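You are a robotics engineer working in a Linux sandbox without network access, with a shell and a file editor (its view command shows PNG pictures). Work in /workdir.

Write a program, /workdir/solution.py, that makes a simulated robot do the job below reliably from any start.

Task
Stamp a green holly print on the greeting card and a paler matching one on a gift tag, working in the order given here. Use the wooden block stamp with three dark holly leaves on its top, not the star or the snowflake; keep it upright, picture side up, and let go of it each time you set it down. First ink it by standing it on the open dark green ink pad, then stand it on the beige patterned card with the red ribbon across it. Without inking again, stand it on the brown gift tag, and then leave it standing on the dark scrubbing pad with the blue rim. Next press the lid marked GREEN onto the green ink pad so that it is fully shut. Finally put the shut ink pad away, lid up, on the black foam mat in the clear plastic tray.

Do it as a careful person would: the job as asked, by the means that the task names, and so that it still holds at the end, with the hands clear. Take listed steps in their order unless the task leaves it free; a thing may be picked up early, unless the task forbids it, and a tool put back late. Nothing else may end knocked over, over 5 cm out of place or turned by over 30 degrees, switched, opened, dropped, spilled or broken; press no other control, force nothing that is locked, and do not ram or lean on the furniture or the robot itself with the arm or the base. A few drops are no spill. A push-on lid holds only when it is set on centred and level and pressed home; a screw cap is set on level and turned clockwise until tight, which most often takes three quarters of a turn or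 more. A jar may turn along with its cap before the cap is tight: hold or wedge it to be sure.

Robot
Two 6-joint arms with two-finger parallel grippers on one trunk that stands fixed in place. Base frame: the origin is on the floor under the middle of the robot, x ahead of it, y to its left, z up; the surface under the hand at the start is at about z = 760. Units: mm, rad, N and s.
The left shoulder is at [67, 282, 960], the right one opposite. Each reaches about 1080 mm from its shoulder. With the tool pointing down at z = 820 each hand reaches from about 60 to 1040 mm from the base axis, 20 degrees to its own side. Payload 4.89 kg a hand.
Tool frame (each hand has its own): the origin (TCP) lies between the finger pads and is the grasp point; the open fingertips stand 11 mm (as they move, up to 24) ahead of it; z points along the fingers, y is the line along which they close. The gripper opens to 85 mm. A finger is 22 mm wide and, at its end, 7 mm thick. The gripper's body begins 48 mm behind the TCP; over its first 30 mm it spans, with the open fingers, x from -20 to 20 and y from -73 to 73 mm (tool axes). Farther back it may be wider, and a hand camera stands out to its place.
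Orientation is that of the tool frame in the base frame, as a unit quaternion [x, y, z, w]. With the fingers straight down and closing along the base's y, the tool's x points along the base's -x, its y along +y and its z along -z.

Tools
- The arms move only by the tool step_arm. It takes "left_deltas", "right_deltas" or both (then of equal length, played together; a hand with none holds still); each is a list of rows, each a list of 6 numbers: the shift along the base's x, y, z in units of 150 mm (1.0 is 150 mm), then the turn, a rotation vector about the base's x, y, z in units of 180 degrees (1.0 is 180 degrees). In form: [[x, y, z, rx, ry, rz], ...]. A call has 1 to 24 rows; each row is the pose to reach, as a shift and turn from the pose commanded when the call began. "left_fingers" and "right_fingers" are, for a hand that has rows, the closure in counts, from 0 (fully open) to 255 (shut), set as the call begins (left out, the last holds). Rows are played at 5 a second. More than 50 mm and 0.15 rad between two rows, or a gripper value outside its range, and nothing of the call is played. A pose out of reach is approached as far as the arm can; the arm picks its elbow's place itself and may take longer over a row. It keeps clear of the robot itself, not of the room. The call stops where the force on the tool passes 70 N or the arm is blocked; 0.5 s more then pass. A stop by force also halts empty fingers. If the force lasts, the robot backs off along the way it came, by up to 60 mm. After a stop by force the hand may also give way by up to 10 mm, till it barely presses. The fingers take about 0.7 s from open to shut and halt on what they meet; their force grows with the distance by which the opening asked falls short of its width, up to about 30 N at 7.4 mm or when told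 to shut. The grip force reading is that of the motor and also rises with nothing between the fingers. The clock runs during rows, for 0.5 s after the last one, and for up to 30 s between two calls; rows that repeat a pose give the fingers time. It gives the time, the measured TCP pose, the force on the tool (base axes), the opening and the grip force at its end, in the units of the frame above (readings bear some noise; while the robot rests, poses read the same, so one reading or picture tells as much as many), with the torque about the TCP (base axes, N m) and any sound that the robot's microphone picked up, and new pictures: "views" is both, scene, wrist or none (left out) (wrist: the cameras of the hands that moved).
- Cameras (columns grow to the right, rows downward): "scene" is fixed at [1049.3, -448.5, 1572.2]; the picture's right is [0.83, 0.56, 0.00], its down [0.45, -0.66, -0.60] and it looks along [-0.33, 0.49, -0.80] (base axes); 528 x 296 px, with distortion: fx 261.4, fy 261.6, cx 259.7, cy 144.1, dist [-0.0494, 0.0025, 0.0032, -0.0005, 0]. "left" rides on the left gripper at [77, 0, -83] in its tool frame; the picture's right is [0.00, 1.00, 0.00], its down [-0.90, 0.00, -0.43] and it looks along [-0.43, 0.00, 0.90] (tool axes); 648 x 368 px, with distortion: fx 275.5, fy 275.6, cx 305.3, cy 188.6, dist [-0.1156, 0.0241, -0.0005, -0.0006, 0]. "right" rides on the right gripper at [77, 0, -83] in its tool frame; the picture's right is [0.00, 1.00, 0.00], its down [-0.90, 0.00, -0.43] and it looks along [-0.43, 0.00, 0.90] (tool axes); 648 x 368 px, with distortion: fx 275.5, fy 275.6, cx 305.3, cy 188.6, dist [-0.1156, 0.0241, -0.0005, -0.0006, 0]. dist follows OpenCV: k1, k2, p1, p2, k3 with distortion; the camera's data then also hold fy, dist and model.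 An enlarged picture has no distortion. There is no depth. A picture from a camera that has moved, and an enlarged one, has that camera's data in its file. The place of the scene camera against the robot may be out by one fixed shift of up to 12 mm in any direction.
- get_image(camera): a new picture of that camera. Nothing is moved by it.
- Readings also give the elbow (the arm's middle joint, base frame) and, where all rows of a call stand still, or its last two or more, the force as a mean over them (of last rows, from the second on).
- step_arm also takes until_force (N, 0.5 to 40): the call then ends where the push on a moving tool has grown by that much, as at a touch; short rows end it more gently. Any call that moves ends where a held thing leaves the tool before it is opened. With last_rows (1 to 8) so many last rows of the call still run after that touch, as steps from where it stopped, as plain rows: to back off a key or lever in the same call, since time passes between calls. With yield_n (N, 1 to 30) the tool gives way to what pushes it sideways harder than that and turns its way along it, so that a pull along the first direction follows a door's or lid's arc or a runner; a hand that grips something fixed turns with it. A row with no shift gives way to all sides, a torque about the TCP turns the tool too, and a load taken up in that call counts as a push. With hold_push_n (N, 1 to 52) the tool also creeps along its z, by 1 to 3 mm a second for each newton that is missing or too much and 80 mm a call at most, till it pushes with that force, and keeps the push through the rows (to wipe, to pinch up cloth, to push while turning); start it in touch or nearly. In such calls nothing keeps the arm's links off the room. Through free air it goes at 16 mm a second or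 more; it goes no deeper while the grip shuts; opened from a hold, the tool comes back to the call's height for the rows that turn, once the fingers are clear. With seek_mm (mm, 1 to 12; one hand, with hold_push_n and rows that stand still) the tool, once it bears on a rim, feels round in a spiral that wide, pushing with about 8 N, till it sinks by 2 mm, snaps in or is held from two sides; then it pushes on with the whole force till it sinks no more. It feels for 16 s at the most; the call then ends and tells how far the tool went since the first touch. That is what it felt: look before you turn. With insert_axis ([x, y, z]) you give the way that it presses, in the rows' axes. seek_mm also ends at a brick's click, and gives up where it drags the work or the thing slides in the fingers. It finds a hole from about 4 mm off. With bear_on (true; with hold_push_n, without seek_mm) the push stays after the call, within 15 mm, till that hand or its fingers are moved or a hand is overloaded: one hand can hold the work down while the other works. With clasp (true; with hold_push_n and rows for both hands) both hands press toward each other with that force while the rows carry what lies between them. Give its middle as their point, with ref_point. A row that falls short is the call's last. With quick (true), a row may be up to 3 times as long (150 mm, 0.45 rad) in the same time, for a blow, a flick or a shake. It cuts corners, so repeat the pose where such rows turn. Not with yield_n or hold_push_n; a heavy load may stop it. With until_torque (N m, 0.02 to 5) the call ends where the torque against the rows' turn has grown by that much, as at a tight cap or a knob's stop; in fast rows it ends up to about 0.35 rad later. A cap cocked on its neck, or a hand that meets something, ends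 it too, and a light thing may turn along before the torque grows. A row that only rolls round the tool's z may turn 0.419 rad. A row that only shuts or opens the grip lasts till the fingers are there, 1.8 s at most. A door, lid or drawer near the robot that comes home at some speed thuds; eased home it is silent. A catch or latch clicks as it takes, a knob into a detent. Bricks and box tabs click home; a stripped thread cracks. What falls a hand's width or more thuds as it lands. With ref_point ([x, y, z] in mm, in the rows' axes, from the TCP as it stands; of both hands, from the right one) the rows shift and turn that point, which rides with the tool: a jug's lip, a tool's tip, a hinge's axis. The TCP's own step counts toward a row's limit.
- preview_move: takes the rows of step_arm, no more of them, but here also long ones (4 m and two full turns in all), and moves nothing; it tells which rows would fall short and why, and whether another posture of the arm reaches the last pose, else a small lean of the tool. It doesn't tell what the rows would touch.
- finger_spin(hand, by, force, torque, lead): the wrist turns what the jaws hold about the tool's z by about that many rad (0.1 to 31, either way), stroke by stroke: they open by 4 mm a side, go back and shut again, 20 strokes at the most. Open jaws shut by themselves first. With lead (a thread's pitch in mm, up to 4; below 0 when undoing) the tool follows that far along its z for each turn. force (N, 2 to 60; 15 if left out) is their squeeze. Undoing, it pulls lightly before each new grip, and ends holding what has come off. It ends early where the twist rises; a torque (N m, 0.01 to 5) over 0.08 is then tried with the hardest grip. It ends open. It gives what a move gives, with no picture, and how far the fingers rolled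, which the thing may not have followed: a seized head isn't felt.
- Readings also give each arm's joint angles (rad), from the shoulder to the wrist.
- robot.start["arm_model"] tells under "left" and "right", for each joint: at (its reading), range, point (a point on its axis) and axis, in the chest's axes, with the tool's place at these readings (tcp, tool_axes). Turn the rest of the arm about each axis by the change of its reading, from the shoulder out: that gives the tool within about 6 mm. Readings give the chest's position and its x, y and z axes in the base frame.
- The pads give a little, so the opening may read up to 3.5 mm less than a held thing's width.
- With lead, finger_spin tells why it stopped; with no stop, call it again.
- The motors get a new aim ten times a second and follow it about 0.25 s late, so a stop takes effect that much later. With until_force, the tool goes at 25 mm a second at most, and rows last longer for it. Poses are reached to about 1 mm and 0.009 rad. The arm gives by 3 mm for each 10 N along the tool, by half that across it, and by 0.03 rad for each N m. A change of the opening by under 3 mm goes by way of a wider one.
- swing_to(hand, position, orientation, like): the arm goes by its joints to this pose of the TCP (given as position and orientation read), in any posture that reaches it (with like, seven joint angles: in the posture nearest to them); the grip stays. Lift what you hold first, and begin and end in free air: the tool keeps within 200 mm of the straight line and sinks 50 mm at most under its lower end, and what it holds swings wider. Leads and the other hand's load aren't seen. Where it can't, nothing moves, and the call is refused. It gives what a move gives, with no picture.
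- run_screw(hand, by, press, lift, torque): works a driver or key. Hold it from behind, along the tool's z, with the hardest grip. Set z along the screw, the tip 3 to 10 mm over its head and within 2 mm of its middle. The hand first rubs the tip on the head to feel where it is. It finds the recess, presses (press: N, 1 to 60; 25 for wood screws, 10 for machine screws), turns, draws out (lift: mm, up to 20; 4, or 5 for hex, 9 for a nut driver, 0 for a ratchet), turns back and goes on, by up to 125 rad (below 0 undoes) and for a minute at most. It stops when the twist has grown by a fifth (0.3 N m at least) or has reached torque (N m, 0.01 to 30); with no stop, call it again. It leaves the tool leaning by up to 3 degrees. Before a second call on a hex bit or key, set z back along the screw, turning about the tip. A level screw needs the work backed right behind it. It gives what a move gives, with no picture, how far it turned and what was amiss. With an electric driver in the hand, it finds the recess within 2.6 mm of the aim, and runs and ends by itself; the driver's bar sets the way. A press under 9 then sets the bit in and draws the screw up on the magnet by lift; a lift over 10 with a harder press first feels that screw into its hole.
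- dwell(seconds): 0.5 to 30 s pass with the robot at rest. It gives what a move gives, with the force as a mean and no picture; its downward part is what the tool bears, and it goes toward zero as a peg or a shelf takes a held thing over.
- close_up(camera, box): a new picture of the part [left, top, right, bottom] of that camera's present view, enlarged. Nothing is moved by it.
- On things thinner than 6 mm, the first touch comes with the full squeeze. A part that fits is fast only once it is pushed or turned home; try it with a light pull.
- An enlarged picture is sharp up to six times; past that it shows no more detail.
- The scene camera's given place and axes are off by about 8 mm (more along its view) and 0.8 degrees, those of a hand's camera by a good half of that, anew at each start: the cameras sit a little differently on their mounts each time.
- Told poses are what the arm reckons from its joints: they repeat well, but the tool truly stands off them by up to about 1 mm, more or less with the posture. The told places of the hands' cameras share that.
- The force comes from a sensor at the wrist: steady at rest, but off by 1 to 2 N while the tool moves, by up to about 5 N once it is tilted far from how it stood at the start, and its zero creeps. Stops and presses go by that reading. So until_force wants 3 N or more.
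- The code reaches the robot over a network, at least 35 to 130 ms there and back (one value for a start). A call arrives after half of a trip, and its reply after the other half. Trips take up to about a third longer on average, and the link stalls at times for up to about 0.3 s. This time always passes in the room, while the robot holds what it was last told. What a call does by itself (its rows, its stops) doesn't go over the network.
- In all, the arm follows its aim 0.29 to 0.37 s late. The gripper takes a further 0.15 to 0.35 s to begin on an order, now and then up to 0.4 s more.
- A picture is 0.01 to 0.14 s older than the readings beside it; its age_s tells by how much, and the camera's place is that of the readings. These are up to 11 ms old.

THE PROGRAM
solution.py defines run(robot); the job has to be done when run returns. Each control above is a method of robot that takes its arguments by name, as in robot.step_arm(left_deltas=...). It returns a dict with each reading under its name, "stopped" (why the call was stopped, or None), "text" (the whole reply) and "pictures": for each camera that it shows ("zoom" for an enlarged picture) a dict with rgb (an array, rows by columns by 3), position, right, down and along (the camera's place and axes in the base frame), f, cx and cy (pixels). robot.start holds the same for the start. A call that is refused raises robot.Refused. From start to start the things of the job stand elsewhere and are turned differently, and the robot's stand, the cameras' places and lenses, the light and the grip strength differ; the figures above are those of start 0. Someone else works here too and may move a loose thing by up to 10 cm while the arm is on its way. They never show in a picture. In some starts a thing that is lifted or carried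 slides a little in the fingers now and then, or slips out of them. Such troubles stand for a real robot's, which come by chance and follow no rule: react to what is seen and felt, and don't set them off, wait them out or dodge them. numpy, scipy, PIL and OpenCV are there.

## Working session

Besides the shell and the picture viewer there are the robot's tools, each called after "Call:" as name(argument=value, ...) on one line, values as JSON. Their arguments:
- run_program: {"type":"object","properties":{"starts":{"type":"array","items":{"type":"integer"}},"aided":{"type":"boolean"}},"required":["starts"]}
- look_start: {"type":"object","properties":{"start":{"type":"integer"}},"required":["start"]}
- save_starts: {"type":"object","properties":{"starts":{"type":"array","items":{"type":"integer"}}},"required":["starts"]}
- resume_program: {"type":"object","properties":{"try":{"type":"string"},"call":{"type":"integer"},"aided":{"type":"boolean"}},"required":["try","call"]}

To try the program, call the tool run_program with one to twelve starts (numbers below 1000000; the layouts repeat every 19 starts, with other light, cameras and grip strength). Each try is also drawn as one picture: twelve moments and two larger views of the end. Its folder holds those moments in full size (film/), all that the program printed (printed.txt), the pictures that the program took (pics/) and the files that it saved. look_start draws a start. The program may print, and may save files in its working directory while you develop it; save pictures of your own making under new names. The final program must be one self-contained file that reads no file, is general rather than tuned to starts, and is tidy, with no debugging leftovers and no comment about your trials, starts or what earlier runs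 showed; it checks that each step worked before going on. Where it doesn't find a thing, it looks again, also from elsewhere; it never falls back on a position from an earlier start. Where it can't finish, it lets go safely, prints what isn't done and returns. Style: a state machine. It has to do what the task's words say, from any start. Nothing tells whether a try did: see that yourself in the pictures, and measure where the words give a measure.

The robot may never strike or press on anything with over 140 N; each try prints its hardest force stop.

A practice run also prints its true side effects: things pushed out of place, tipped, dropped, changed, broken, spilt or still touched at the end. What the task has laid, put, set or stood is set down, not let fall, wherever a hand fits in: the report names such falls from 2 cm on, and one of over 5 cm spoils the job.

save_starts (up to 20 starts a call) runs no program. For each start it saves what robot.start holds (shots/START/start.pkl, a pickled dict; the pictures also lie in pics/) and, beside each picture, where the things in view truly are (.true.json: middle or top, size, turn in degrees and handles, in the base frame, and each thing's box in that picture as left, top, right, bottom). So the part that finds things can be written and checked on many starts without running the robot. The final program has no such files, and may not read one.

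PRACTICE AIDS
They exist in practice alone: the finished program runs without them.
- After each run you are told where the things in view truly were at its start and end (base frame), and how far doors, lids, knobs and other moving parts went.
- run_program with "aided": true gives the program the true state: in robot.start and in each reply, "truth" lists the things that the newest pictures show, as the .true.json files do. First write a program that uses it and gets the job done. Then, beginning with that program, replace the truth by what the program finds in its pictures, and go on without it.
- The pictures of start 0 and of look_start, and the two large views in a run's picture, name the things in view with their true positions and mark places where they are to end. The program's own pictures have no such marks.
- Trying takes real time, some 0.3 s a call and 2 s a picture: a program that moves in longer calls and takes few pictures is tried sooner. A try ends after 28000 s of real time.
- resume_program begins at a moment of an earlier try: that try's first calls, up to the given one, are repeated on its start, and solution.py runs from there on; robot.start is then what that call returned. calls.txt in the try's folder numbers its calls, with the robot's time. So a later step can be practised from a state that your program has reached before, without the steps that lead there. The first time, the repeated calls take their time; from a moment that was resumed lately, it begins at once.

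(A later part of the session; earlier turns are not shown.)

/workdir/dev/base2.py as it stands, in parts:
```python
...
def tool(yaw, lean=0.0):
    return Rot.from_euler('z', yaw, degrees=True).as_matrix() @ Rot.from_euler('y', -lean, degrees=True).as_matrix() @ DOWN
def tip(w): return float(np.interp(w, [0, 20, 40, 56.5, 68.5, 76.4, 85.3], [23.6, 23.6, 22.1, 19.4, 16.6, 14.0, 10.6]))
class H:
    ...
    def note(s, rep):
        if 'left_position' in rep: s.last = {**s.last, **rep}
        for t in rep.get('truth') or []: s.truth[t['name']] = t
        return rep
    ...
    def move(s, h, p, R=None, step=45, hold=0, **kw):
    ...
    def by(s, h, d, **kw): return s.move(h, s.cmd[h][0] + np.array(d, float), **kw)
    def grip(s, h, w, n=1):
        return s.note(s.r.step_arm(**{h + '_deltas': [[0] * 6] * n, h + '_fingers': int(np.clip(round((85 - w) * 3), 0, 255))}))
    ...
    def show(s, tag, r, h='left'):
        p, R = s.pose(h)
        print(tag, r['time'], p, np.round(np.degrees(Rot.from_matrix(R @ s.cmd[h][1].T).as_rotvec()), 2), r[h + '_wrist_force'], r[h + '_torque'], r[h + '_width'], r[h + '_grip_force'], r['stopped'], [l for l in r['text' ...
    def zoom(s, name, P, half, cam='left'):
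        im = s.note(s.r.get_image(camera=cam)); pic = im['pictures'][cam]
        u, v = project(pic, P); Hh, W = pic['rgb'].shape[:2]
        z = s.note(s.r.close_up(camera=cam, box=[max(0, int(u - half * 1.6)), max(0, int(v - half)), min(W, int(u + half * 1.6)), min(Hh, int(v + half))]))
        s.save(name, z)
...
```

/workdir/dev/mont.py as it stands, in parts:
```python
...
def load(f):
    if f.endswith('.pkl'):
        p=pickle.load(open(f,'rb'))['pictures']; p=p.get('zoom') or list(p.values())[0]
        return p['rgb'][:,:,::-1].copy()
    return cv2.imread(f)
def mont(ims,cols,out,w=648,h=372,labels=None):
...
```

View /workdir/view/m.png

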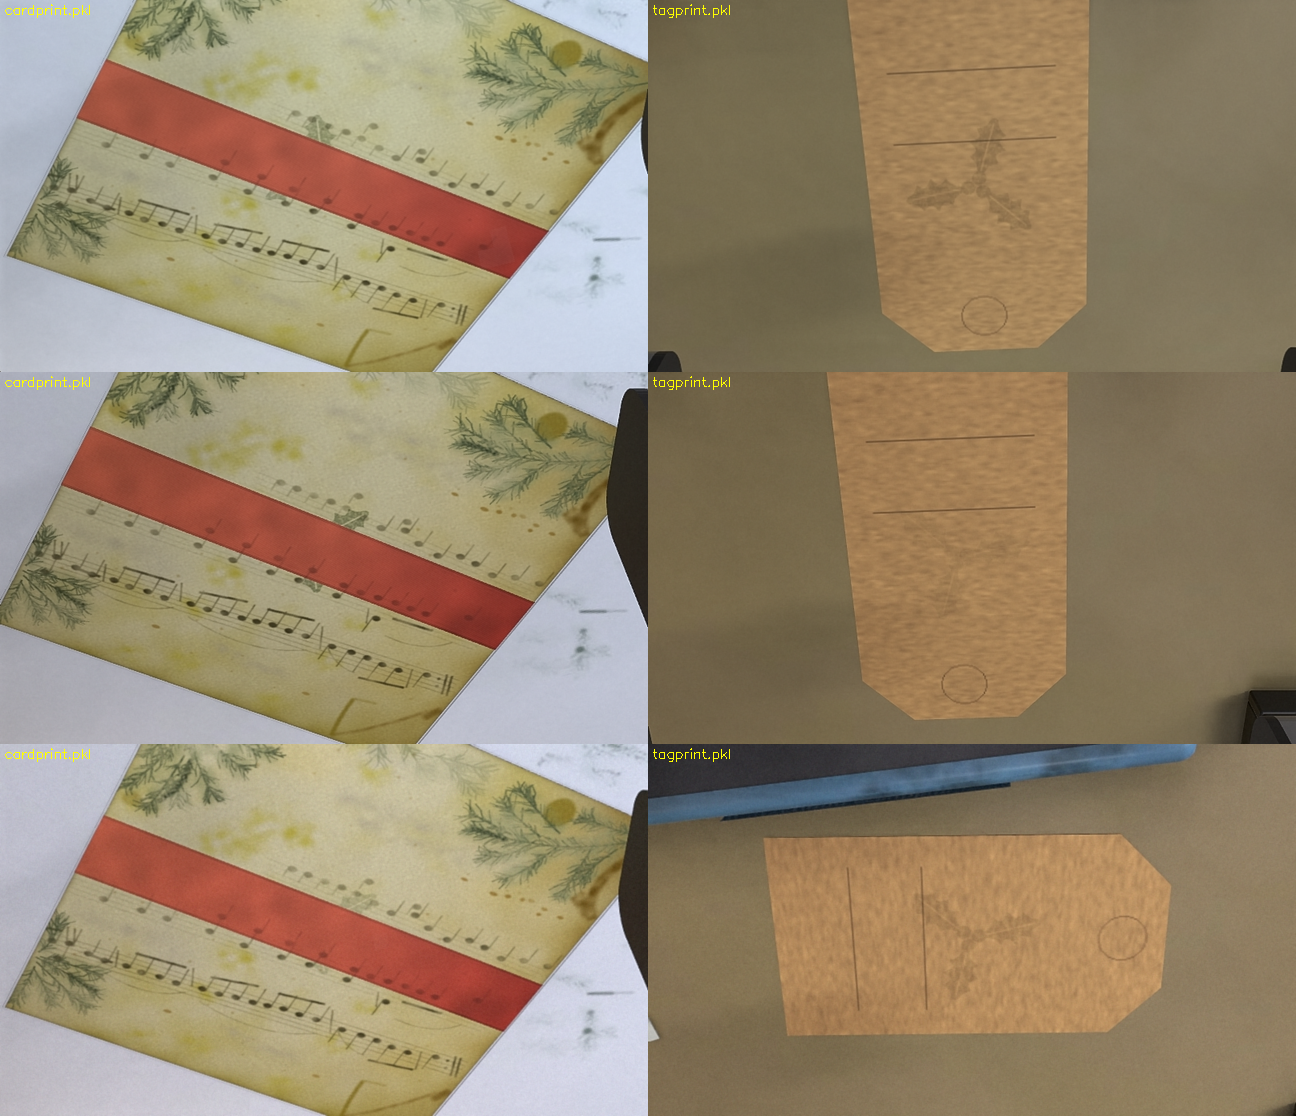

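```bash
cd /workdir; cat > dev/ortho.py <<'EOF'
import numpy as np, cv2, pickle
def proj(pic,P):
    v=np.asarray(P,float)-pic['position']
    x,y,z=v@pic['right'],v@pic['down'],v@pic['along']
    x,y=x/z,y/z
    k=pic.get('dist',np.zeros(5)); r2=x*x+y*y; g=1+k[0]*r2+k[1]*r2*r2
    xd=x*g+2*k[2]*x*y+k[3]*(r2+2*x*x); yd=y*g+k[2]*(r2+2*y*y)+2*k[3]*x*y
    return np.stack([pic['f']*xd+pic['cx'],pic.get('fy',pic['f'])*yd+pic['cy']],-1)
def patch(pic,c,yaw,z,hx,hy,res):
    u=np.arange(-hx,hx,res)+res/2; v=np.arange(-hy,hy,res)+res/2
    U,V=np.meshgrid(u,v); a=np.radians(yaw)
    P=np.stack([c[0]+U*np.cos(a)-V*np.sin(a),c[1]+U*np.sin(a)+V*np.cos(a),np.full(U.shape,z)],-1)
    m=proj(pic,P).astype(np.float32)
    return cv2.remap(pic['rgb'],m[...,0],m[...,1],cv2.INTER_LINEAR)
def pic(f):
    p=pickle.load(open(f,'rb'))['pictures']; return p.get('zoom') or list(p.values())[0]
def grid(im,hx,hy,res,step=10):
    im=im[:,:,::-1].copy()
    for u in np.arange(-(hx//step)*step,hx,step):
        x=int((u+hx)/res); cv2.line(im,(x,0),(x,8),(0,255,255),1); cv2.putText(im,str(int(u)),(x-8,20),0,0.33,(0,255,255),1)
    for v in np.arange(-(hy//step)*step,hy,step):
        y=int((v+hy)/res); cv2.line(im,(0,y),(8,y),(0,255,255),1); cv2.putText(im,str(int(v)),(10,y+3),0,0.33,(0,255,255),1)
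    return im
EOF
cat > dev/t1.py <<'EOF'
import sys; sys.path.insert(0,'dev')
from ortho import *; from mont import mont
R='runs/003_start0/'
L=[('card',(945,-32),-137,761,80,80),('tag',(755,89),-88,760.3,80,80),('scrub',(651,35),100,774.7,80,80),('mat',(905,-235),-103,776,100,100),('lid',(850,210),-90,772,60,60),('pad',(955,214),-90,775.5,60,60),('stamp',(638,332),-83,784,30,30)]
ims=[grid(patch(pic(R+n+'.pkl'),c,y,z,hx,hy,hx/240),hx,hy,hx/240) for n,c,y,z,hx,hy in L]
ims.append(grid(patch(pic('runs/005_start6/padfree.pkl'),(520,170),-20,775.5,60,60,.25),60,60,.25))
mont(ims,4,'view/m.png',480,480)
EOF
python3 dev/t1.py
```

```text
(no output)
```

View /workdir/view/m.png

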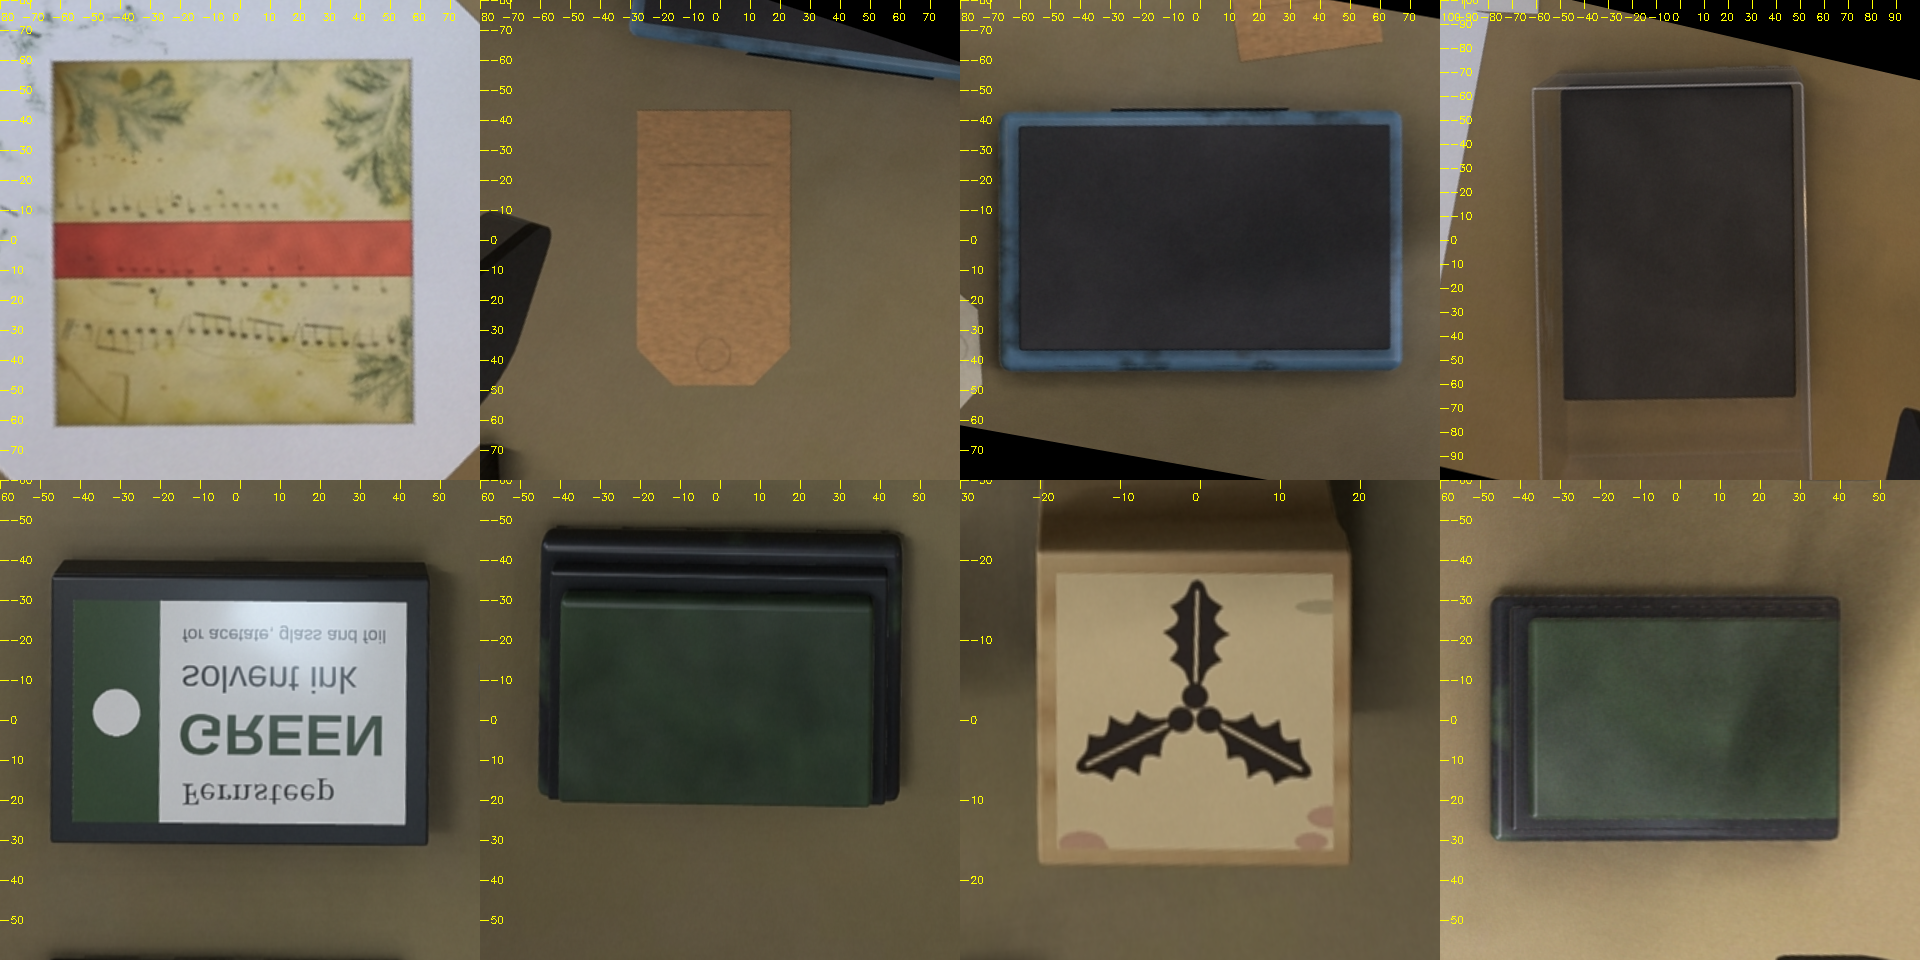

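```bash
cd /workdir; cat dev/base2.py > solution.py; cat >> solution.py <<'EOF'
def run(robot):
    h = H(robot); L = 'left'
    def C(n): return np.array(h.truth[n]['centre'], float)
    def look(): h.note(robot.get_image(camera='left'))
    key = {540: 0, 597: 1, 490: 2, 574: 3, 514: 4, 730: 5, 551: 6, 516: 7}[int(robot.start['left_position'][0])]
    PR = [((10, 1), (10, 1), (10, 1)), ((25, 1), (10, 1), (10, 1)), ((25, 4), (10, 1), (10, 1)), ((25, 1), (10, 1), (25, 3)),
          ((25, 1), (25, 1), (25, 1)), ((25, 1), (10, 4), (10, 4)), ((25, 1), (5, 1), (20, 1)), ((40, 3), (15, 1), (25, 2))][key]
    print('PR', PR)
    def low(lean, w=40): return tip(w) * np.cos(np.radians(lean)) + 11 * abs(np.sin(np.radians(lean)))
    def leg(name, top, lean, want, press, shift=(0, 0, 0)):
        look()
        S = C('holly stamp'); y = h.truth['holly stamp']['yaw']
        y = (y - want + 45) % 90 - 45 + want
        foot = S[2] - 12
        R = tool(y, lean)
        z = foot + 6 + low(lean)
        off = -R[:, 2] * 12; off[2] = 0
        h.grip(L, 54)
        h.move(L, np.r_[S[:2], z + 35] + off, R)
        h.move(L, np.r_[S[:2], z] + off, step=10)
        h.grip(L, 0)
        h.by(L, [0, 0, 795 - foot], step=10)
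        T = C(name) + shift; R2 = tool(want, lean); off = -R2[:, 2] * 12; off[2] = 0
        h.move(L, np.r_[T[:2], z - foot + 795] + off, R2, step=35)
        h.move(L, np.r_[T[:2], z - foot + top + 5] + off, step=10)
        r = h.by(L, [0, 0, -12], step=2, until_force=3); h.show('set', r)
        f0 = r['left_wrist_force'][2]; p0 = h.cmd[L][0].copy()
        d = press[0] / 1.9
        r = h.by(L, [0, 0, -d], step=6, hold=int(press[1] * 5) - 2); h.show('press', r)
        h.move(L, p0)
        h.show('open', h.grip(L, 54)); h.by(L, [0, 0, 35])
    leg('green ink pad', 775.5, 10, -7, PR[0])
    sh = np.array([-0.682, 0.731, 0]) * 27
    leg('acetate card front', 761, 22, -20, PR[1], sh)
    leg('kraft gift tag', 760.4, 22, -20, PR[2])
    leg('stamp scrubbing pad', 775, 0, -15, (3, 1))
    h.grip(L, 85)
    h.move(L, C('kraft gift tag') + [0, 0, 90], tool(0)); h.zoom('tagprint', C('kraft gift tag'), 45)
    h.move(L, C('acetate card front') + [-95, 35, 90], tool(-20, 0)); h.zoom('cardprint', C('acetate card front') + sh, 40)
EOF
```

```text
(no output)
```

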